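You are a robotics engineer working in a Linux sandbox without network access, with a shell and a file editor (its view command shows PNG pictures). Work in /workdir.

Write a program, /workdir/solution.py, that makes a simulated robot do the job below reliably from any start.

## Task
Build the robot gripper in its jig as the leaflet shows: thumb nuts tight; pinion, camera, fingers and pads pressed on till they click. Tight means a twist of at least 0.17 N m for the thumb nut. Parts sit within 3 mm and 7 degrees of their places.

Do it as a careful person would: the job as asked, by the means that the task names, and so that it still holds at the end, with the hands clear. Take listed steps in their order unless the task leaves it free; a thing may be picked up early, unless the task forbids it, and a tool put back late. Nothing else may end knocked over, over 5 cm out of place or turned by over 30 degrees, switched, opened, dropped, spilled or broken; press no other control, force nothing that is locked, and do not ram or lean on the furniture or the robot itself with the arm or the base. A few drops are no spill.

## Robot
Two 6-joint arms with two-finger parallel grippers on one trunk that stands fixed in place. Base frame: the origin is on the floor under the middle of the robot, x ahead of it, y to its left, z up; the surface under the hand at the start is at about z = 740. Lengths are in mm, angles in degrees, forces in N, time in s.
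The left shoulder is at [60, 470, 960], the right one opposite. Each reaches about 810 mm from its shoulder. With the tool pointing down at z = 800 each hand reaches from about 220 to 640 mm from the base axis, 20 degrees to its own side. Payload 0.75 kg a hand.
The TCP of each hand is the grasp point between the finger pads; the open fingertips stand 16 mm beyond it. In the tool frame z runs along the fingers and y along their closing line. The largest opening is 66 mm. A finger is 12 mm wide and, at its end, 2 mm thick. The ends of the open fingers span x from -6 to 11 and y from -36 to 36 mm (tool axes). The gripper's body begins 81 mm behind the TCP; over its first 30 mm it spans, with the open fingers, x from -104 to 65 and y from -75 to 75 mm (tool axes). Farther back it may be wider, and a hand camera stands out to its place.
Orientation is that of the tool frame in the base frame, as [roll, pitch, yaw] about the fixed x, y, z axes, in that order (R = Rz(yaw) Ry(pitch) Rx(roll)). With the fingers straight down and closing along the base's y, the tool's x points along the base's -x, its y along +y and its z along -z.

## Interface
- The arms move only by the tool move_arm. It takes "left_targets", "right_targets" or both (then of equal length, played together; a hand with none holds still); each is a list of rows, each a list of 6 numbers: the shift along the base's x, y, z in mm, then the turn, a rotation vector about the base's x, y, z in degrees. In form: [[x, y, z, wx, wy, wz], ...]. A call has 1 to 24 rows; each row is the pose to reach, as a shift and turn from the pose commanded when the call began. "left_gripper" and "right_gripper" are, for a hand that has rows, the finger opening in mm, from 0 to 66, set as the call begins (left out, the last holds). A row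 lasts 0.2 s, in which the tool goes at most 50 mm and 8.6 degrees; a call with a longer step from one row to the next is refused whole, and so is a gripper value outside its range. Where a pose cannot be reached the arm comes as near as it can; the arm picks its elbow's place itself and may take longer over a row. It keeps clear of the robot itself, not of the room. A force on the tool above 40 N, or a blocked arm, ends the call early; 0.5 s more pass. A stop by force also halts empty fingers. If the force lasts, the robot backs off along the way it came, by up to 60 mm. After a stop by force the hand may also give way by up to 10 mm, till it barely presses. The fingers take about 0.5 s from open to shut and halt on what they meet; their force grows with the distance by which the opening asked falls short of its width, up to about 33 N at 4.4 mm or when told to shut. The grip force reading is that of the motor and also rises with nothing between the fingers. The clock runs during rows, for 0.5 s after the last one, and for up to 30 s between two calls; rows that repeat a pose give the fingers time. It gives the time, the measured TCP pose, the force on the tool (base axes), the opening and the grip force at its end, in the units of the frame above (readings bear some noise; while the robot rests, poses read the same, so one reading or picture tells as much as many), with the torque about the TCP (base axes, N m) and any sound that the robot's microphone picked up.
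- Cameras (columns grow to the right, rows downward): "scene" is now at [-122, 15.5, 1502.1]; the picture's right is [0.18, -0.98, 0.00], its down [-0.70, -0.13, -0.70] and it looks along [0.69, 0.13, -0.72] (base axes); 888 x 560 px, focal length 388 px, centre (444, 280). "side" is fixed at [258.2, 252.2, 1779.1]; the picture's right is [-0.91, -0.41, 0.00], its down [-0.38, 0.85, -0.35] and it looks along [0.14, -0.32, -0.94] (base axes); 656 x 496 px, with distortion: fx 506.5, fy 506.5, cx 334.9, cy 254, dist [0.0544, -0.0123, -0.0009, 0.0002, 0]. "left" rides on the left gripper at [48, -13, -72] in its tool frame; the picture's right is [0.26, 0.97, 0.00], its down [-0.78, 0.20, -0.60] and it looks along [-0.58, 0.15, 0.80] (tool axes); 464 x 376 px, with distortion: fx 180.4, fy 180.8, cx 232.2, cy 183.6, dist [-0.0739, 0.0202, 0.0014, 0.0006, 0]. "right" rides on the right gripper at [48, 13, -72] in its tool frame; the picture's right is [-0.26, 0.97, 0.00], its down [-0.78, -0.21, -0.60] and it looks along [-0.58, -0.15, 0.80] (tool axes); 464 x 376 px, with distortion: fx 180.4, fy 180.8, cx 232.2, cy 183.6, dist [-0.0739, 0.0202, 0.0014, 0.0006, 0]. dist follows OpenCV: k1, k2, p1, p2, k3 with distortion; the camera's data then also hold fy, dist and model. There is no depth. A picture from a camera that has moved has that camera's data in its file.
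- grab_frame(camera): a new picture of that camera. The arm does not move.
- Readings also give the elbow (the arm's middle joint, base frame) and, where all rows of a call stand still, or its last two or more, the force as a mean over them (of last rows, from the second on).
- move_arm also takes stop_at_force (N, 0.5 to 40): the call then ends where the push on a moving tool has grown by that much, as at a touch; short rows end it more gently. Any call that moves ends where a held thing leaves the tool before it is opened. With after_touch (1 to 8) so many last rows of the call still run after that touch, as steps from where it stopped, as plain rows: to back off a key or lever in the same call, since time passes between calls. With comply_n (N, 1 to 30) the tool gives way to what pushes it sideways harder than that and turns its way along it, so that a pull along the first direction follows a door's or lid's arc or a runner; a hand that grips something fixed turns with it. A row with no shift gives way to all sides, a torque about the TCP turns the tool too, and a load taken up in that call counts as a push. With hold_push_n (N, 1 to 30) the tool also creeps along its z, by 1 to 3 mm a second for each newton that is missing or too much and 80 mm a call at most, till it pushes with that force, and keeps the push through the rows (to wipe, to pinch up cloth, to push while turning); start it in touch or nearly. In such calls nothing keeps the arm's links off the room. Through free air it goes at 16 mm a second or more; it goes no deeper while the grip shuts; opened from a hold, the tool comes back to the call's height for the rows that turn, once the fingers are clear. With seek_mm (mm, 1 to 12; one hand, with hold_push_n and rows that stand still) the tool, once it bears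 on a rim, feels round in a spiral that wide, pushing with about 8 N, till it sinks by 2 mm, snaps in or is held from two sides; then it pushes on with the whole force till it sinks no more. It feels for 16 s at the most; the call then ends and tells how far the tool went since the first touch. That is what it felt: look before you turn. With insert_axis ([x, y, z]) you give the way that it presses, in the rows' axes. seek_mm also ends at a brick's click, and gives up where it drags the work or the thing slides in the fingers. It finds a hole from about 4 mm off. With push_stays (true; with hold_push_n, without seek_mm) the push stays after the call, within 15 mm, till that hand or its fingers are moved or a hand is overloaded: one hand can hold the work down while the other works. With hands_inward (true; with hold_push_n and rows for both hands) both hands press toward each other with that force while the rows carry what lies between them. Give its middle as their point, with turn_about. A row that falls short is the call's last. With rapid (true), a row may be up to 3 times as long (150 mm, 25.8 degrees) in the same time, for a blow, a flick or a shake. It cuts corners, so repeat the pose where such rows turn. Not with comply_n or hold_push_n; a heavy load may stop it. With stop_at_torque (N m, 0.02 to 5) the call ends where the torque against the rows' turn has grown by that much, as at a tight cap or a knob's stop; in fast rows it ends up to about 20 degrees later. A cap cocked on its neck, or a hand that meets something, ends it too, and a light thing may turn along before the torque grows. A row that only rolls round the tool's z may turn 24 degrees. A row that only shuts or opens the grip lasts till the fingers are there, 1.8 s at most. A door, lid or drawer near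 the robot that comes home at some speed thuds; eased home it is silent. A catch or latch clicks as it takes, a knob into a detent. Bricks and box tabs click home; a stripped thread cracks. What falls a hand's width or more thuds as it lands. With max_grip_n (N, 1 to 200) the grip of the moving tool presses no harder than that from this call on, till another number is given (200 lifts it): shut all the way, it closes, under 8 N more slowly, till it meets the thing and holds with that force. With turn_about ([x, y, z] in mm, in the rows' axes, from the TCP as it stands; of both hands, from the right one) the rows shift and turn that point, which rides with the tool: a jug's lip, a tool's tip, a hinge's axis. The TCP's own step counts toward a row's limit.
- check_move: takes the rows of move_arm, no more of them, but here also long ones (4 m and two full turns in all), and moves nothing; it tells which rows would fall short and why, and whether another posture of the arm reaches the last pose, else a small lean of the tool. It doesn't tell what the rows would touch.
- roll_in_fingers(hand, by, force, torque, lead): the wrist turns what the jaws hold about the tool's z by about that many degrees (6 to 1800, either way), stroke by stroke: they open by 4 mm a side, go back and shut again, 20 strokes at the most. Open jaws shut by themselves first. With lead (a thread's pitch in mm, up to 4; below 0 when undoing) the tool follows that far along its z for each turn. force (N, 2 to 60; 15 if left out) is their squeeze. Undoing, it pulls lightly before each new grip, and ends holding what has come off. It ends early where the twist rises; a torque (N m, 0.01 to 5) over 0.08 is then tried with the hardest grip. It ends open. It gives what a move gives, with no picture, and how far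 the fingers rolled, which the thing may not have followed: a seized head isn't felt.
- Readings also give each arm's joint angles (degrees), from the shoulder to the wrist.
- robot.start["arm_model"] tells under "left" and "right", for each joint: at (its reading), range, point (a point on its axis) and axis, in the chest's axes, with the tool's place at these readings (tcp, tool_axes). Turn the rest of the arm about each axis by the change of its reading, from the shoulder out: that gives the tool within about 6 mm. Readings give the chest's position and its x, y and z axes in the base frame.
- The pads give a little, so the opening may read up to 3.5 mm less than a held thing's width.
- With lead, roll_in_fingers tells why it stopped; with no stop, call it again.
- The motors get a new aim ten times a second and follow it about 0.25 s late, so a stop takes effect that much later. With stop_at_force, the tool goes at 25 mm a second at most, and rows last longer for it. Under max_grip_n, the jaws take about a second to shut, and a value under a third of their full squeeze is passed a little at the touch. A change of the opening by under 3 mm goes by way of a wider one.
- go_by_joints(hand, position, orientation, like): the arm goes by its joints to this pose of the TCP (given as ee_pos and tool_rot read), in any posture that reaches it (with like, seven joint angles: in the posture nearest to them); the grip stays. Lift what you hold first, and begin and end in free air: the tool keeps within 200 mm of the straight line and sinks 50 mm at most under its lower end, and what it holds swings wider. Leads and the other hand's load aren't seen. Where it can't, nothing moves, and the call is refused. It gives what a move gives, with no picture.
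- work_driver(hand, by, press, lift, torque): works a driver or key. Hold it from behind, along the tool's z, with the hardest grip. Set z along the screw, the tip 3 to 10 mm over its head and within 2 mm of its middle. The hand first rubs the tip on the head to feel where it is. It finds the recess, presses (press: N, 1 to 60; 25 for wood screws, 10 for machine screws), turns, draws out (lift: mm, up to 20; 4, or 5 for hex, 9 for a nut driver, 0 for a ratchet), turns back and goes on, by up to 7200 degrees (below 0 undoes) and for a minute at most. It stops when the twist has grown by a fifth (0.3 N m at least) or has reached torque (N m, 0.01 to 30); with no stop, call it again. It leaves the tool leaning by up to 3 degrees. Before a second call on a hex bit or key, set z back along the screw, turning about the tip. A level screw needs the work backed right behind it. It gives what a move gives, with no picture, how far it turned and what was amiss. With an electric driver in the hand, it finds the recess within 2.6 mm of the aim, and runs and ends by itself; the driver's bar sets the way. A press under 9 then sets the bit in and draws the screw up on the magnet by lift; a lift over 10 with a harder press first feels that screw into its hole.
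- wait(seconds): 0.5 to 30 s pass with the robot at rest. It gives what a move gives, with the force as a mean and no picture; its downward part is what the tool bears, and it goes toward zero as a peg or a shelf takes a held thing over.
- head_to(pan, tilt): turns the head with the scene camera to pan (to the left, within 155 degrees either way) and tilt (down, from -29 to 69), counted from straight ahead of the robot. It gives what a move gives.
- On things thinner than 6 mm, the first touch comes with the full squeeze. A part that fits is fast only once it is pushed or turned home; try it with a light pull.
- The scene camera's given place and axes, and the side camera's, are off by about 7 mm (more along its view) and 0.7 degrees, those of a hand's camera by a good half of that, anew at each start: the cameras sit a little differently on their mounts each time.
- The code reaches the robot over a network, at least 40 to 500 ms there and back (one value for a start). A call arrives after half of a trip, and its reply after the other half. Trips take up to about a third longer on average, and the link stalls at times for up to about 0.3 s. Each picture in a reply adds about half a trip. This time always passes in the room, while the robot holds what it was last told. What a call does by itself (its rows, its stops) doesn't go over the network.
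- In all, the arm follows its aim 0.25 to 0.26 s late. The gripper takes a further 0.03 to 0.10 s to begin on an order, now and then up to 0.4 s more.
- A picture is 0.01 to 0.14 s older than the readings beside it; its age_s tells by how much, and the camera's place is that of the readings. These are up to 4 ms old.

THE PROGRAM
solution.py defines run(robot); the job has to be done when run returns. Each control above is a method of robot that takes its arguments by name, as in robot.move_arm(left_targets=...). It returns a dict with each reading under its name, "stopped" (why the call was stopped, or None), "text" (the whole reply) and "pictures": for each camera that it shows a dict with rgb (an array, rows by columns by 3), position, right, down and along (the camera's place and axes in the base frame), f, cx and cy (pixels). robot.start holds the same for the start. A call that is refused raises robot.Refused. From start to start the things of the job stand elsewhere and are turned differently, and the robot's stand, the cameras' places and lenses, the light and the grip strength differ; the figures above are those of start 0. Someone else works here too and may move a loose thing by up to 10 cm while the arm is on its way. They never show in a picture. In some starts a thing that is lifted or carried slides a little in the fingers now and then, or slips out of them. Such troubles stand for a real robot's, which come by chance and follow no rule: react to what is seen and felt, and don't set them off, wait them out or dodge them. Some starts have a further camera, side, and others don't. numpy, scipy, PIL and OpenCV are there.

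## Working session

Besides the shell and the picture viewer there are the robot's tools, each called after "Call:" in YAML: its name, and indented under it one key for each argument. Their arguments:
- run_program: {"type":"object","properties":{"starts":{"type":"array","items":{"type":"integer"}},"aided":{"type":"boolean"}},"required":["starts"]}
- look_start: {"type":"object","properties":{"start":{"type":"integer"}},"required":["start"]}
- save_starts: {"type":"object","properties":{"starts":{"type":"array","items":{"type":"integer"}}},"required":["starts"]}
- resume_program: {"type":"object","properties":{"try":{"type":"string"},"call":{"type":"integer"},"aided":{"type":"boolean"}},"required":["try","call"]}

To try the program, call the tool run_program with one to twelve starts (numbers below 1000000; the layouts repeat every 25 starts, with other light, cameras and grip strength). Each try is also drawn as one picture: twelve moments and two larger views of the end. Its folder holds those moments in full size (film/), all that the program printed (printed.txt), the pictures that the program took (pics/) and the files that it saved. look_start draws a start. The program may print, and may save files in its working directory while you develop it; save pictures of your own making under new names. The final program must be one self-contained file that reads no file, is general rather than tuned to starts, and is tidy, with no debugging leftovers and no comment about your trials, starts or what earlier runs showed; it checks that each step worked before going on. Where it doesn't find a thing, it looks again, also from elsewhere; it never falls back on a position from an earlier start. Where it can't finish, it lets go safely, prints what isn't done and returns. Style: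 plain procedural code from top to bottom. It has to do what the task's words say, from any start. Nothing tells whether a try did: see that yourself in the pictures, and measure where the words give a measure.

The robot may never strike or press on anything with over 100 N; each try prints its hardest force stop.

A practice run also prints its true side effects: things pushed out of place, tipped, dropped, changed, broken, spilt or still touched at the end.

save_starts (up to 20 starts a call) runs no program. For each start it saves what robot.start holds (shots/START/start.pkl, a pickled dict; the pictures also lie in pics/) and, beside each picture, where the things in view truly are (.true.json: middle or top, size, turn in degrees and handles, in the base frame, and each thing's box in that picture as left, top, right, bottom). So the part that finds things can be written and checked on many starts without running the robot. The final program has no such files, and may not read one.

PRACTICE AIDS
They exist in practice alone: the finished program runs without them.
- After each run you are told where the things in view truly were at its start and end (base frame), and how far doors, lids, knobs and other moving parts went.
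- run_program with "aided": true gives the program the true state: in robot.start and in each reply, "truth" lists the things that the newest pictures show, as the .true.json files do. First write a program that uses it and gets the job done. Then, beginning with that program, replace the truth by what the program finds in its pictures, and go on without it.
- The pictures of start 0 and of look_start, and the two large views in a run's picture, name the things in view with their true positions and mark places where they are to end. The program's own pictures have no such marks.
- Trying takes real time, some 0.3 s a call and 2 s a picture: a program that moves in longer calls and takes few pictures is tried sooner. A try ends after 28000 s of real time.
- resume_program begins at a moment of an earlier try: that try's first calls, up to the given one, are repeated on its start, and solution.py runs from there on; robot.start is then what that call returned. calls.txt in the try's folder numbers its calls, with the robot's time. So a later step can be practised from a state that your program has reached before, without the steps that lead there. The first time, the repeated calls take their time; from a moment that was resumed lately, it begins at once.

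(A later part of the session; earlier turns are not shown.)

View /workdir/dev/leaflet.png

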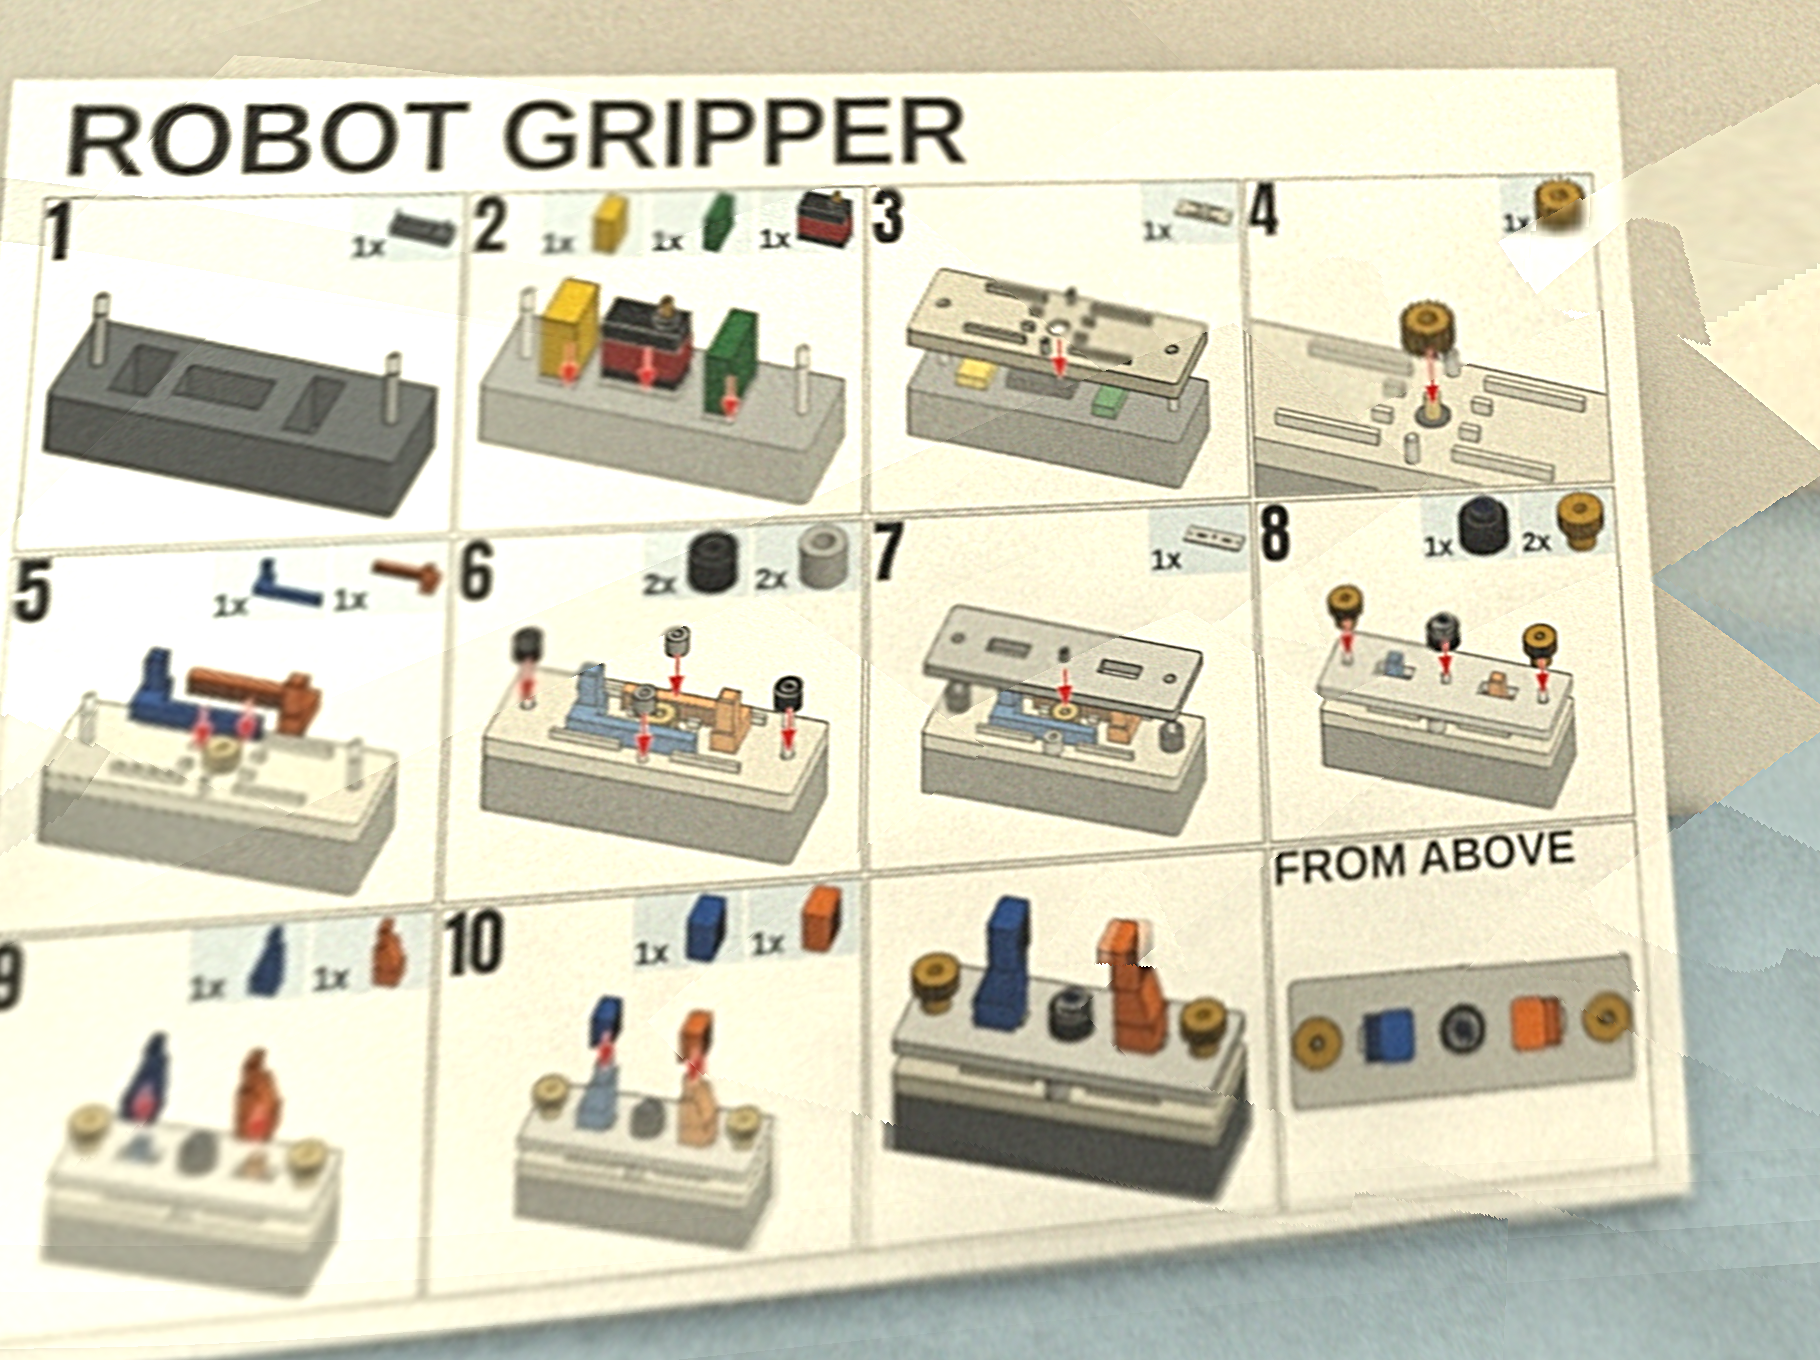

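```bash
cd /workdir; cat dev/src/c_vision.py dev/src/d_world.py
```

```text
# ---------------------------------------------------------------- pictures

def make_view(picture):
    """A picture with its lens, its camera's pose and its brightness and hue channels."""
    axes = np.array([picture["right"], picture["down"], picture["along"]], float).T
    rgb = np.ascontiguousarray(picture["rgb"])
    return Record(rgb=rgb, soft=cv2.GaussianBlur(rgb.astype(np.float32), (0, 0), 0.6), distances=None, colours=None,
                  T=frame(picture["position"], Rotation.from_matrix(axes).as_matrix()),
                  f=np.array([picture["f"], picture.get("fy", picture["f"])], float),
                  c=np.array([picture["cx"], picture["cy"]], float) - PIXEL_SHIFT,
                  dist=np.array(picture.get("dist", np.zeros(5)), float))


PIXEL_SHIFT = 0.5


def project(view, points):
    """Pixels and depths of points."""
    local = (points - view.T[:3, 3]) @ view.T[:3, :3]
    depth = np.maximum(local[..., 2], 1.0)
    x, y = np.clip(local[..., 0] / depth, -3, 3), np.clip(local[..., 1] / depth, -3, 3)
    k1, k2, p1, p2, _ = view.dist
    r = np.minimum(x * x + y * y, 4.0)
    gain = 1 + r * (k1 + r * k2)
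    bent = np.stack([x * gain + 2 * p1 * x * y + p2 * (r + 2 * x * x),
                     y * gain + p1 * (r + 2 * y * y) + 2 * p2 * x * y], -1)
    return bent * view.f + view.c, depth


def sight_lines(view, pixels):
    bent = (np.asarray(pixels, float).reshape(-1, 1, 2) - view.c) / view.f
    flat = cv2.undistortPoints(bent, np.eye(3), view.dist).reshape(-1, 2)
    return np.c_[flat, np.ones(len(flat))] @ view.T[:3, :3].T


def on_level(view, pixels, z):
    lines, eye = sight_lines(view, pixels), view.T[:3, 3]
    return eye + lines * ((z - eye[2]) / np.minimum(lines[:, 2:], -1e-3))


def in_picture(view, pixels, border=3):
    rows, columns = view.rgb.shape[:2]
    return (pixels >= border).all(-1) & (pixels[..., 0] < columns - 1 - border) & (pixels[..., 1] < rows - 1 - border)


def sample(image, pixels):
    pixels = pixels.astype(np.float32)
    return cv2.remap(image, pixels[..., 0], pixels[..., 1], cv2.INTER_LINEAR, borderMode=cv2.BORDER_REPLICATE)


def unhidden(view, points, bodies, own=None):
    eye = view.T[:3, 3]
    limit = 1 - 0.6 / np.linalg.norm(points - eye, axis=1)
    free = np.ones(len(points), bool)
    for body in bodies:
        if free.any():
            free[free] = cast(body.shape, body.T, eye, points[free], -0.08 if body is own else body.halo)[0] > limit[free]
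    return free


def pixel_slopes(view, points, pixels):
    """How the pixels of points move per millimetre along each base axis."""
    return (project(view, points[:, None] + 0.01 * np.eye(3))[0] - pixels[:, None]) / 0.01


def outline(view, body, bodies, shown=None):
    """The edge samples of a body that a view shows, or those that it is known to show."""
    edges, T = body.shape.edges, body.T
    sight = unit(apply(inverse(T), view.T[:3, 3]) - edges.at)
    face_n, face_m = dot(edges.n, sight), dot(edges.m, sight)
    contour = (face_n > 0) != (face_m > 0)
    index = np.flatnonzero(contour | (~edges.smooth & (np.minimum(face_n, face_m) > 0.1)))
    if shown is not None:
        index, bodies = shown, []
    n, m, along = edges.n[index], edges.m[index], edges.along[index]
    side = unit(np.cross(along, sight[index]))
    side *= np.where(dot(side, n + m) < 0, -1, 1)[:, None]
    bulge = np.where(contour[index, None], side, unit(n + m)) - (n + m) / (1 + dot(n, m))[:, None]
    points = apply(T, edges.at[index] + edges.fillet[index, None] * bulge)
    pixels, depth = project(view, points)
    keep = in_picture(view, pixels) & (depth > 15)
    keep[keep] = unhidden(view, apply(T, edges.at[index[keep]]), bodies, body)
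    if body.kind == "hand":
        keep &= np.isinf(cast(body.shape, T, view.T[:3, 3], apply(T, edges.at[index] + 0.2 * side))[0])
    index, points, pixels = index[keep], points[keep], pixels[keep]
    slopes = pixel_slopes(view, points, pixels)
    tangent = np.einsum("ni,nij->nj", along[keep] @ T[:3, :3].T, slopes)
    normal = unit(tangent)[:, ::-1] * [1, -1]
    normal *= np.where(dot(normal, np.einsum("ni,nij->nj", side[keep] @ T[:3, :3].T, slopes)) < 0, -1, 1)[:, None]
    return Record(index=index, points=points, pixels=pixels, normal=normal, slopes=slopes,
                  length=np.linalg.norm(tangent, axis=1) * edges.length[index], contour=contour[index])


def find_edges(view, line, reach):
    """For each sample: how far along its normal the picture has an edge, and how clear that is."""
    steps = np.arange(-reach - 1.5, reach + 1.6, 0.5)
    tangent = line.normal[:, ::-1] * [1, -1] * np.clip(line.length / 3, 0.7, 2.0)[:, None]
    across = line.pixels[:, None] + steps[:, None] * line.normal[:, None]
    colours = sum(sample(view.soft, across + k * tangent[:, None]) for k in (-1, 0, 1)) / 3
    slope = np.linalg.norm(colours[:, 2:] - colours[:, :-2], axis=2)
    slope = (slope[:, 2:] + 2 * slope[:, 1:-1] + slope[:, :-2]) / 4
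    before, here, after = slope[:, :-2], slope[:, 1:-1], slope[:, 2:]
    noise = 3.0 + 0.025 * colours.mean((1, 2))[:, None]
    clear = here ** 2 / (here ** 2 + noise ** 2)
    merit = ((here >= before) & (here > after)) * clear * here ** 0.4 * np.exp(-0.8 * (steps[3:-3] / reach) ** 2)
    best = np.arange(len(merit)), merit.argmax(1)
    bend = np.minimum(before[best] - 2 * here[best] + after[best], -1e-6)
    found = steps[3:-3][best[1]] + np.clip(0.25 * (before[best] - after[best]) / bend, -0.25, 0.25)
    return found, (merit[best] > 0) * clear[best] ** 2


def lever(points, pivot, slopes):
    """Pixel motion per step (mm, degrees) of a pose that carries the points."""
    return np.concatenate([slopes, np.cross((points - pivot)[:, :, None], slopes, axis=1) * DEG], axis=1)


def edge_distances(view):
    """For eight edge directions, each pixel's distance from the nearest edge that runs so."""
    if view.distances is None:
        image = 16 * np.sqrt(cv2.GaussianBlur(view.soft, (0, 0), 0.8) + 6)
        dx, dy = cv2.Sobel(image, -1, 1, 0), cv2.Sobel(image, -1, 0, 1)
        xx, yy, xy = dot(dx, dx), dot(dy, dy), dot(dx, dy)
        angle, strength = np.arctan2(2 * xy, xx - yy) / 2, 8 * np.hypot(xx - yy, 2 * xy) ** 0.5
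        floor = max(2.6 * np.median(strength[::3, ::3]), 150)
        edge = cv2.Canny((strength * np.cos(angle)).astype(np.int16), (strength * np.sin(angle)).astype(np.int16),
                         floor, 1.8 * floor, L2gradient=True) > 0
        view.distances = np.array([
            cv2.distanceTransform((~(edge & (abs(wrap(angle / DEG - 22.5 * k, 180)) < 24))).astype(np.uint8), cv2.DIST_L2, 3)
            for k in range(8)]).clip(0, 100).astype(np.float16)
    return view.distances


def match(view, line, poses, blur):
    """How well an outline meets the picture's edges after each of many rigid motions, from 0 to 1."""
    points = line.points @ poses[:, :3, :3].transpose(0, 2, 1) + poses[:, None, :3, 3]
    pixels = project(view, points)[0]
    shown = in_picture(view, pixels, 1)
    column, row = np.rint(pixels * shown[..., None]).astype(int).transpose(2, 0, 1)
    direction = np.rint(np.arctan2(line.normal[:, 1], line.normal[:, 0]) * 8 / np.pi).astype(int) % 8
    near = 1 / (1 + (edge_distances(view)[direction, row, column] / np.float32(blur)) ** 2)
    return np.where(shown, near, 0.3).mean(1)


def motions(steps, pivot):
    """Rigid motions that shift by steps[:, :3] and turn by steps[:, 3:] about a pivot."""
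    poses = np.tile(np.eye(4), (len(steps), 1, 1))
    poses[:, :3, :3] = Rotation.from_rotvec(steps[:, 3:] * DEG).as_matrix()
    poses[:, :3, 3] = pivot + steps[:, :3] - poses[:, :3, :3] @ pivot
    return poses


def search(view, body, line, spread):
    """The rigid motion of a body, within a spread, that best lays its outline on the picture."""
    picked = np.searchsorted(np.cumsum(line.length), (np.arange(80) + 0.5) / 80 * line.length.sum())
    line = Record(**{key: value[picked] for key, value in vars(line).items()})
    J = np.einsum("nij,nj->ni", lever(line.points, PIVOT, line.slopes), line.normal) @ spread
    effect, axes = np.linalg.eigh(J.T @ J / len(J))
    blur = max(np.sqrt(effect.sum()) / 3, 1.5)
    guesses = RANDOM.normal(size=(int(np.clip(400 * blur, 400, 2500)), 6))
    while True:
        fit = match(view, line, motions(guesses @ spread.T, PIVOT), min(blur, 6.0))
        order = np.argsort(0.004 * dot(guesses, guesses) - fit)[:max(len(guesses) // 12, 20)]
        if blur < 1.3:
            return motions(guesses[order[:1]] @ spread.T, PIVOT)[0]
        blur *= 0.72
        jitter = RANDOM.normal(size=(len(order), 9, 6)) / np.sqrt(4 + 2.5 * abs(effect) / blur ** 2) @ axes.T
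        jitter[:, 0] = 0
        guesses = (guesses[order, None] + jitter).reshape(-1, 6)


RANDOM = np.random.default_rng(0)


# ---------------------------------------------------------------- the arms' geometry

SHOULDERS = {"left": np.array([60.0, 470.0, 960.0]), "right": np.array([60.0, -470.0, 960.0])}
JOINT_SIGNS = {"left": np.array([-1, 1, 1, -1, 1, -1]), "right": np.ones(6)}
LINKS = np.array([305.85, 300.0, 199.74])
ELBOW_BEND = 11.227
JOINT_LOW = np.array([-170, -95, 27, -170, 7, -171])
JOINT_HIGH = np.array([170, 66, 172, 170, 120, 171])


def about(axis, degrees):
    """Rotation matrices about the x, y or z axis (0, 1, 2) for one angle or many."""
    angle = np.asarray(degrees, float) * DEG
    i, j = (axis + 1) % 3, (axis + 2) % 3
    R = np.zeros(angle.shape + (3, 3))
    R[..., axis, axis] = 1
    R[..., i, i] = R[..., j, j] = np.cos(angle)
    R[..., j, i], R[..., i, j] = np.sin(angle), -np.sin(angle)
    return R


def chain(hand, q, links=LINKS):
    """The tool's pose, the places of shoulder, elbow, wrist and TCP, and the six joint axes."""
    waist = about(2, q[0])
    forearm = waist @ about(1, q[1] + q[2])
    rolled = forearm @ about(2, q[3])
    tool = rolled @ about(1, q[4]) @ about(2, q[5])
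    ways = np.array([waist @ about(1, q[1] + ELBOW_BEND)[:, 2], forearm[:, 2], tool[:, 2]])
    places = np.cumsum(np.vstack([SHOULDERS[hand], ways * links[:, None]]), axis=0)
    return frame(places[3], tool), places, np.array([UP, waist[:, 1], waist[:, 1], ways[1], rolled[:, 1], ways[2]])


def solve_joints(hand, T, links=LINKS):
    """Joint angles for one tool pose or many; out of reach, the elbow comes out nearly straight."""
    wrist = T[..., :3, 3] - T[..., :3, 2] * links[2] - SHOULDERS[hand]
    bend = np.arccos(np.clip((dot(wrist, wrist) - links[0] ** 2 - links[1] ** 2) / (2 * links[0] * links[1]), -1, 0.978))
    waist = np.arctan2(wrist[..., 1], wrist[..., 0]) / DEG
    upper = (np.arctan2(np.hypot(wrist[..., 0], wrist[..., 1]), wrist[..., 2])
             - np.arctan2(links[1] * np.sin(bend), links[0] + links[1] * np.cos(bend))) / DEG
    M = np.swapaxes(about(2, waist) @ about(1, upper + bend / DEG), -1, -2) @ T[..., :3, :3]
    return np.stack([waist, upper - ELBOW_BEND, bend / DEG + ELBOW_BEND, np.arctan2(M[..., 1, 2], M[..., 0, 2]) / DEG,
                     np.arccos(np.clip(M[..., 2, 2], -1, 1)) / DEG, np.arctan2(M[..., 2, 1], -M[..., 2, 0]) / DEG], -1)


def jacobian(hand, q, point):
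    """The step (mm, degrees) of a point on the tool per degree of each joint."""
    _, places, axes = chain(hand, q)
    return np.c_[np.cross(axes, point - places[[0, 0, 1, 2, 2, 2]]) * DEG, axes].T


def weight_torques(hand, q):
    """Roughly the torque of the arm's own weight about each joint, in N m."""
    _, places, axes = chain(hand, q)
    lumps = places[:3] + np.diff(places, axis=0) * np.array([[0.7], [0.55], [0.45]])
    return np.array([np.array([8.0, 7.3, 7.0])[link:] @ np.cross(UP, lumps[link:] - places[link]) @ axis / 1000
                     for link, axis in zip((0, 0, 1, 2, 2, 2), axes)])


# ---------------------------------------------------------------- what is known of the world
#
# Every body hangs on a parent: the table, the housing, a tool. One Kalman filter holds how
# unsure each of these poses is, together with each arm's errors: six joint offsets, six
# flexes under its own weight and three link lengths.

TABLE = 740.0
PIVOT = np.array([500.0, 0.0, 780.0])
ARM_ERRORS = [1.2, 1.2, 1.2, 3, 3, 3.5, 0, 0.05, 0.08, 0.3, 0.3, 0, 1, 1, 0.7]
DRIFT = np.array([1.0, 1.0, 1.0, 0.3, 0.3, 0.3])
world = Record()


def new_slot(sigma):
    start = len(world.cov)
    world.cov = block_diag(world.cov, np.diag(np.square(sigma)))
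    return slice(start, len(world.cov))


def own_twists(T):
    """Turns a step in a pose's own axes into a shift and a turn about PIVOT."""
    twists = np.zeros((6, 6))
    x, y, z = (T[:3, 3] - PIVOT) * DEG
    twists[:3, :3] = twists[3:, 3:] = T[:3, :3]
    twists[:3, 3:] = np.array([[0, -z, y], [z, 0, -x], [-y, x, 0]]) @ T[:3, :3]
    return twists


def add_body(kind, parent, local, sigma):
    body = Record(kind=kind, parent=parent, local=local, slot=new_slot(sigma), halo=-0.08,
                  shape=shape_of(kind) if kind in MODELS else None, known=True, built=False)
    world.bodies.append(body)
    refresh()
    return body


def true_joints(arm, q, torques):
    return q + arm.errors[:6] + arm.errors[6:12] * torques


def refresh():
    """Works out each body's pose T, and J, how that pose moves with the filter's state."""
    for body in world.bodies:
        body.T = None
    for arm in world.arms:
        T, arm.places, axes = chain(arm.hand, true_joints(arm, arm.q, arm.torques), LINKS + arm.errors[12:])
        twists = np.c_[np.cross(arm.places[[0, 0, 1, 2, 2, 2]] - PIVOT, axes) * DEG, axes].T
        stretches = np.c_[unit(np.diff(arm.places, axis=0)), np.zeros((3, 3))].T
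        arm.T, arm.J = T, np.zeros((6, len(world.cov)))
        arm.J[:, arm.slot] = np.c_[twists, twists * arm.torques, stretches]
    for body in world.bodies:
        work_out(body)


def work_out(body):
    if body.T is not None:
        return
    if body.parent is None:
        body.T, body.J = body.local, np.zeros((6, len(world.cov)))
    else:
        work_out(body.parent)
        body.T, body.J = body.parent.T @ body.local, body.parent.J.copy()
    body.J[:, body.slot] += own_twists(body.T)


def remember():
    return [body.local for body in world.bodies], [arm.errors for arm in world.arms]


def correct(memory, step):
    """Sets the state to a remembered one plus a step."""
    for body, local in zip(world.bodies, memory[0]):
        own = step[body.slot]
        body.local = local @ frame(own[:3], turn(*own[3:])) if own.any() else local
    for arm, errors in zip(world.arms, memory[1]):
        arm.errors = errors + step[arm.slot]
    refresh()


def measure(H, surprise, sigma):
    """Takes in that H times the state is off by so much."""
    gain = np.linalg.solve(H @ world.cov @ H.T + np.diag(np.square(sigma)), H @ world.cov).T
    world.cov = world.cov - gain @ (H @ world.cov)
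    world.cov = (world.cov + world.cov.T) / 2
    correct(remember(), gain @ surprise)


def loosen(body, sigma, axes=None):
    """Adds doubt about a body's pose, in its own axes or in those of another pose."""
    spread = np.diag(sigma) if axes is None else np.linalg.solve(own_twists(body.T), own_twists(axes)) * sigma
    world.cov[body.slot, body.slot] += spread @ spread.T


def fade(body, kept):
    world.cov[body.slot] *= kept
    world.cov[:, body.slot] *= kept


def suppose(body, parent, T, sigma):
    """Forgets what was known of a body's pose and starts from a guess."""
    body.parent, body.local = parent, T if parent is None else inverse(parent.T) @ T
    fade(body, 0.0)
    loosen(body, sigma)
    refresh()


def hang(body, parent, sigma):
    """Lets a body ride on another parent from now on."""
    change = np.eye(len(world.cov))
    change[body.slot] = np.linalg.solve(own_twists(body.T), body.J - parent.J)
    world.cov = change @ world.cov @ change.T
    body.parent, body.local = parent, inverse(parent.T) @ body.T
    loosen(body, sigma)
    refresh()


def doubt(body, other):
    """Standard deviations of one body's pose against another's, in its own axes."""
    H = np.linalg.solve(own_twists(body.T), body.J - other.J)
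    return np.sqrt(np.maximum(dot(H @ world.cov, H), 0))


def solid_bodies():
    return [body for body in world.bodies if body.shape is not None and body.known]
```

```bash
cd /workdir; cat dev/src/e_arms.py dev/src/f_look.py dev/src/j_main.py
```

```text
# ---------------------------------------------------------------- moving the arms
#
# A joint sags under the arm's weight and sticks within a band about its aim, so each aim is
# set off by that much from the angle that is wanted. A push is asked for by a further offset.

SAG = np.array([0, 0.15, 0.15, 1.4, 0.5, 0])
BAND = np.array([0.17, 0.8, 0.42, 0.05, 0.17, 0.17])
STIFFNESS = np.array([43, 105, 200, 78, 37, 10]) * DEG
MOUNTS = {"left": frame((48.6, -12.8, -73.5), turn(-31.2, -24.0, 72.4)),
          "right": frame((48.6, 12.8, -73.5), turn(-25.7, -33.4, 100.8))}
TIP = np.array([3.3, 0, 15.8])


def read_pose(hand):
    rotation = Rotation.from_euler("xyz", world.reply[hand + "_tool_rot"], degrees=True)
    return frame(world.reply[hand + "_ee_pos"], rotation.as_matrix())


def sharpened(hand, q, T):
    """Joint angles near q that agree with the finer reading of the tool's pose."""
    rough = chain(hand, q)[0]
    J = jacobian(hand, q, rough[:3, 3])
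    return q + np.linalg.solve(J.T @ J + np.eye(6), J.T @ offset(rough, T))


def read_joints(hand):
    return sharpened(hand, np.delete(world.reply[hand + "_joint angles"], 2) * JOINT_SIGNS[hand], read_pose(hand))


def add_arm(hand):
    q = read_joints(hand)
    arm = Record(hand=hand, side=np.sign(SHOULDERS[hand][1]), q=q, torques=weight_torques(hand, q), errors=np.zeros(15),
                 slot=new_slot(ARM_ERRORS), aim=q, opening=66.0, held=None,
                 mount=inverse(read_pose(hand)) @ make_view(world.reply["pictures"][hand]).T)
    world.arms.append(arm)
    arm.tool = add_body("hand", arm, np.eye(4), DRIFT)
    arm.palm = add_body(hand + " palm", arm.tool, np.eye(4), np.zeros(6))
    arm.camera = add_body("camera", arm.tool, MOUNTS[hand], [3.2, 3.2, 3.8, 0.4, 0.4, 0.4])
    arm.tool.shape, arm.tool.halo, arm.palm.halo = fingers_shape(66), 0.6, 3.0


def other_arm(arm):
    return world.arms[arm is world.arms[0]]


def take_reply(reply):
    world.reply = reply
    world.heard += reply["text"]
    for arm in world.arms:
        q = read_joints(arm.hand)
        moved = offset(chain(arm.hand, arm.q)[0], chain(arm.hand, q)[0])
        kept = 0.999 * np.exp(-np.linalg.norm(moved / [250, 250, 250, 50, 50, 50]))
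        fade(arm.tool, kept)
        loosen(arm.tool, DRIFT * np.sqrt(1 - kept ** 2))
        arm.tool.local = nudged(np.eye(4), kept * offset(np.eye(4), arm.tool.local))
        arm.q, arm.torques, arm.opening = q, weight_torques(arm.hand, q), reply[arm.hand + "_opening"]
        arm.tool.shape = fingers_shape(max(round(arm.opening), 0))
    refresh()


def reset_aim(arm):
    """Makes the commanded pose the one that is read now."""
    try:
        take_reply(world.robot.go_by_joints(hand=arm.hand, position=world.reply[arm.hand + "_ee_pos"],
                                            orientation=world.reply[arm.hand + "_tool_rot"]))
    except world.robot.Refused:
        pass


def drive(arm, aims, opening=None, rest=0, pace=1.0, **options):
    """Takes the arm's aim through a list of joint angles; tells whether it went all the way."""
    path = [arm.aim]
    for aim in aims:
        start, aim = path[-1], np.clip(aim, JOINT_LOW - [3, 3, 9, 3, 4, 3], JOINT_HIGH + 3)
        rates = [jacobian(arm.hand, q, chain(arm.hand, q)[1][3]) @ (aim - start) for q in np.linspace(start, aim, 5)]
        rows = max((np.linalg.norm(np.reshape(rates, (-1, 2, 3)), axis=2) / [46, 8]).max(), abs(aim - start).max() / 14)
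        count = int(rows / pace) + 1
        path += list(np.linspace(start, aim, count + 1)[1:])
    path = path[1:] + path[-1:] * rest
    if opening is not None:
        options[arm.hand + "_gripper"] = float(np.clip(opening, 0, 66))
    for first in range(0, len(path), 24):
        begin = chain(arm.hand, arm.aim)[0]
        options[arm.hand + "_targets"] = [offset(begin, chain(arm.hand, q)[0]).tolist() for q in path[first:first + 24]]
        take_reply(world.robot.move_arm(**options))
        world.stopped = world.reply["stopped"]
        if world.stopped or "out of reach" in world.reply["text"]:
            arm.aim = arm.q
            if "is now the measured one" not in world.reply["text"]:
                reset_aim(arm)
            return False
        arm.aim = path[first:first + 24][-1]
    return True


def joints_for(arm, T):
    """The joint readings at which the tool truly has a pose, or each of many."""
    q = solve_joints(arm.hand, T @ inverse(arm.tool.local), LINKS + arm.errors[12:])
    return q - arm.errors[:6] - arm.errors[6:12] * (weight_torques(arm.hand, q) if q.ndim == 1 else arm.torques)


def joints_near(arm, T, q):
    return q + wrap(joints_for(arm, T) - q)


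def pose_at(arm, q):
    return chain(arm.hand, true_joints(arm, q, arm.torques), LINKS + arm.errors[12:])[0] @ arm.tool.local


def aim_for(arm, q, way):
    """The aim that brings the joints to q when they arrive moving that way (-1 to 1)."""
    return q - weight_torques(arm.hand, q) * SAG + BAND * way


def aim_at(arm, T, near):
    return near + wrap(solve_joints(arm.hand, T) - near)


def aims_through(arm, stations):
    """The aims that take the joints through a list of angles in free air."""
    aims, last, way = [], arm.q, None
    for q in stations:
        before, way = way, np.clip((q - last) / 0.04, -1, 1)
        if before is None or abs(way - before) @ BAND > 0.5:
            aims.append(aim_for(arm, last, 0.8 * way))
        aims.append(aim_for(arm, q, way))
        last = q

    # A turn of under half a degree is ignored unless it comes by way of a larger one.
    before, after = (chain(arm.hand, aim)[0] for aim in aims[-2:])
    if np.linalg.norm(offset(before, after)[3:]) < 0.6:
        turned = aim_at(arm, frame(before[:3, 3], after[:3, :3]), aims[-1])
        aims[-2:-1] = [turned - [0, 0, 0, 0, 0, np.copysign(1.1, way[5])], turned]
    return aims


def go(arm, stations, opening=None, rest=2, pace=1.0):
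    if drive(arm, aims_through(arm, stations), opening, rest, pace):
        return
    if world.stopped or not drive(arm, aims_through(arm, stations[-2:]), opening, rest, pace):
        raise Trouble(f"the {arm.hand} arm was stopped on its way")


def glide(arm, poses, opening=None, rest=2, pace=0.3):
    """Takes the tool through poses close by."""
    go(arm, [joints_near(arm, T, arm.q) for T in poses], opening, rest, pace)


def sink(arm, step, further=0.0):
    """Goes on down by a step, mending small errors on the way. The aim does not turn, as every turn adds scatter."""
    T, places, axes = chain(arm.hand, arm.q)
    outward = np.cross(axes[1], UP)
    slack = (arm.q[0] - arm.aim[0] + BAND[0] * np.clip(step @ axes[1] / 0.3, -1, 1)) * DEG
    sideways = step @ axes[1] + slack * (apply(T, TIP) - places[0]) @ outward
    limit = abs(step[2]) / 6
    shift = sideways * axes[1] + np.clip(step @ outward, -limit, limit) * outward + step[2] * UP
    T = nudged(chain(arm.hand, arm.aim)[0], np.r_[shift, 0, 0, 0])
    aims = [aim_at(arm, raised(T, -depth), arm.aim) for depth in np.arange(0, further + 0.1, 1.25)]
    if not drive(arm, aims, rest=1, pace=0.1):
        raise Trouble(f"the {arm.hand} arm was stopped in a small step")


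def push_offset(arm, point, force):
    """The offset of the aims at which a point on the tool bears down with a force."""
    return jacobian(arm.hand, arm.q, point)[2] * -force / 1000 / DEG / STIFFNESS


def relax(arm):
    """Takes all push out of the aims, so that the arm stays where it is."""
    drive(arm, [aim_for(arm, arm.q, 0)], pace=0.6)


def grip(arm, opening, squeeze=200.0):
    drive(arm, [arm.aim], opening, rest=3, max_grip_n=squeeze)


def leaning(heading, lean, roll=0.0):
    """The tool's axes when its fingers point down and by lean toward a heading."""
    return about(2, heading) @ about(1, -np.asarray(lean)) @ np.diag([-1.0, 1, -1]) @ about(2, roll)


def heading_to(arm, point):
    return np.arctan2(point[1] - SHOULDERS[arm.hand][1], point[0] - SHOULDERS[arm.hand][0]) / DEG


def within_limits(q):
    return ((q > JOINT_LOW) & (q < JOINT_HIGH)).all(-1)


def parking(arm):
    return frame((330, 400 * arm.side, 980), leaning(-15 * arm.side, 10))


# ---------------------------------------------------------------- looking

def snap(arm):
    view = make_view(world.robot.grab_frame(camera=arm.hand)["pictures"][arm.hand])
    arm.q = sharpened(arm.hand, arm.q, view.T @ inverse(arm.mount))
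    refresh()
    view.camera, view.T = arm.camera, arm.camera.T
    return view


def in_the_way(view, body):
    """The bodies that may hide a part of this one."""
    bodies = [other for other in solid_bodies() if other is not body
              and not (other.kind.endswith("palm") and other.parent is view.camera.parent)] + [body]
    towards = np.array([apply(other.T, other.shape.middle) for other in bodies]) - view.T[:3, 3]
    away, radius = np.linalg.norm(towards, axis=1), np.array([other.shape.radius + 3 for other in bodies])
    half = np.where(radius < away, np.arcsin(np.minimum(radius / away, 1)), np.pi)
    apart = np.arccos(np.clip(unit(towards) @ unit(towards[-1]), -1, 1))
    return list(itertools.compress(bodies, (apart < half + half[-1]) & (away - radius < away[-1] + radius[-1])))


def evidence(view, body, line, reach):
    """What the edges near an outline say of the body's pose: information, pull, and how well they fit."""
    found, clear = find_edges(view, line, reach)
    J = np.c_[np.einsum("nij,nj->ni", lever(line.points, PIVOT, line.slopes), line.normal), line.contour]
    near = 1 / (1 + (found / max(reach / 3.5, 0.5)) ** 2)
    weight = clear * near ** 1.5 * np.minimum(line.length, 6) / 3 / max(reach / 5, 0.4) ** 2
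    A, g = J.T @ (J * weight[:, None]), J.T @ (weight * found)

    # Blur makes an outline look a little wider or narrower, and no model is exact.
    width = A[:6, 6] / (A[6, 6] + 1 / 0.25 ** 2)
    A, g = A[:6, :6] - np.outer(width, A[6, :6]), g[:6] - width * g[6]
    flaw = own_twists(body.T @ frame(body.shape.middle)) * np.repeat([0.08, 0.1 / body.shape.radius / DEG], 3)
    soften = np.linalg.inv(np.eye(6) + A @ flaw @ flaw.T)
    share = line.length * np.where(line.contour, 1.0, 0.5)
    return soften @ A, soften @ g, np.sqrt(clear) * (abs(found) < 1.0) @ share / share.sum()


def observe(view, body, least=0.45, keep=True):
    """Finds a body near where it is expected and, if it fits well enough, takes that in. Returns the fit."""
    view.T = view.camera.T
    if not in_picture(view, project(view, apply(body.T, body.shape.corners))[0]).any():
        return None
    others = in_the_way(view, body)
    line = outline(view, body, others)
    if line.length.sum() < 25:
        return None
    memory, step = remember(), np.zeros(len(world.cov))
    H = body.J - view.camera.J
    S = H @ world.cov @ H.T + 1e-8 * np.eye(6)
    J = np.einsum("nij,nj->ni", lever(line.points, PIVOT, line.slopes), line.normal)
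    if np.sqrt(np.mean(dot(J @ S, J))) > 1.2:
        wanted = inverse(view.T) @ search(view, body, line, np.linalg.cholesky(S) * 1.3) @ body.T
        for _ in range(3):
            motion = view.camera.T @ wanted @ inverse(body.T)
            step += world.cov @ H.T @ np.linalg.solve(S + 1e-3 * np.eye(6), offset(frame(PIVOT), motion @ frame(PIVOT)))
            correct(memory, step)
    for reach in (4, 3, 2, 1.5):
        view.T, H = view.camera.T, body.J - view.camera.J
        line = outline(view, body, others, line.index if reach in (3, 1.5) else None)
        if line.length.sum() < 20:
            fit = 0.0
            break
        A, g, fit = evidence(view, body, line, reach)
        gain = world.cov @ H.T @ np.linalg.inv(np.eye(6) + A @ H @ world.cov @ H.T)
        step = gain @ (g + A @ H @ step)
        correct(memory, step)
    if keep and fit >= least:
        world.cov = world.cov - gain @ A @ (H @ world.cov)
        world.cov = (world.cov + world.cov.T) / 2
    else:
        correct(memory, 0 * step)
    view.T = view.camera.T
    return fit


def find_jig():
    """Finds the jig, the one large wooden thing on the table, with the head camera."""
    view = snap_scene()
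    red, green, blue = view.soft.transpose(2, 0, 1) + 1
    rows, columns = np.nonzero((red > 1.45 * blue) & (green > 1.2 * blue) & (red < 1.5 * green) & (red > 70))
    spots = on_level(view, np.c_[columns, rows], TABLE + 7)[:, :2]
    counts, xs, ys = np.histogram2d(*spots.T, bins=[np.arange(300, 720, 10), np.arange(-400, 400, 10)])
    ix, iy = np.unravel_index(cv2.blur(np.minimum(counts, 4), (23, 11)).argmax(), counts.shape)
    suppose(world.jig, None, standing(xs[ix] + 5, ys[iy] + 5, TABLE, -90), [15, 15, 0.3, 0.02, 0.02, 6])
    fits = observe(view, world.jig), observe(view, world.housing)
    world.leaflet.T = frame(world.jig.T[:3, 3])
    return fits


def snap_scene():
    view = make_view(world.robot.grab_frame(camera="scene")["pictures"]["scene"])
    view.camera = world.eye
    world.head.local = view.T
    refresh()
    view.T = world.eye.T
    return view


def wake_up(robot):
    world.robot, world.reply, world.heard = robot, robot.start, ""
    world.bodies, world.arms, world.cov = [], [], np.zeros((0, 0))
    for hand in SHOULDERS:
        add_arm(hand)
    world.head = add_body("head", None, np.eye(4), np.zeros(6))
    world.eye = add_body("camera", world.head, np.eye(4), [6, 6, 10, 0.6, 0.6, 0.6])
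    world.table = add_body("table", None, np.eye(4), np.zeros(6))
    world.jig = add_body("jig", None, frame(PIVOT), np.zeros(6))
    world.housing = add_body("housing", world.jig, frame((0, 0, 7)), [0.2, 0.2, 0.05, 0.02, 0.02, 0.1])
    world.jig.built = world.housing.built = True
    easel = np.vstack([rect(175, 500, -330, 330, 0), rect(325, 500, -330, 330, 280)])
    world.leaflet = Record(shape=make_shape([("paper", easel, 0.0)], spacing=100), T=frame(PIVOT), halo=0.0)
    world.parts = []
    for kind, base, place, mouth, drop, fixing in STEPS:
        part = add_body(kind, world.table, frame(PIVOT), np.zeros(6))
        base = next(body for body in world.bodies if body.kind == base)
        part.known, part.seat = False, Record(base=base, local=standing(*place), mouth=mouth, drop=drop, fixing=fixing)
        world.parts.append(part)


def calibrate(arm):
    """Learns the arm's errors by looking at the jig from many sides."""
    centre = world.jig.T[:3, 3]
    heading = heading_to(arm, centre)
    for swing, lean, roll, back, height in ((0, 25, 0, 70, 150), (-45, 45, 0, 50, 140), (0, 40, 90, 20, 150),
                                            (30, 45, 170, 10, 150), (45, 45, 0, 50, 140), (0, 15, 0, 130, 130)):
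        T = frame(centre + about(2, heading + swing / 2) @ [-back, 0, height], leaning(heading + swing, lean, roll))
        if within_limits(joints_for(arm, T)):
            go(arm, [joints_for(arm, T)], 66, rest=3)
            view = snap(arm)
            observe(view, world.housing)
            observe(view, world.jig)
    arm.camera.tint = table_tint(view)
    park(arm)


def get_ready(robot):
    wake_up(robot)
    for arm in world.arms:
        reset_aim(arm)
        look(arm, arm.tool)
        go(arm, [joints_for(arm, parking(arm))], 30, 3)
        look(arm, arm.tool)
    find_jig()
    for arm in world.arms:
        calibrate(arm)
    survey(world.parts)
```

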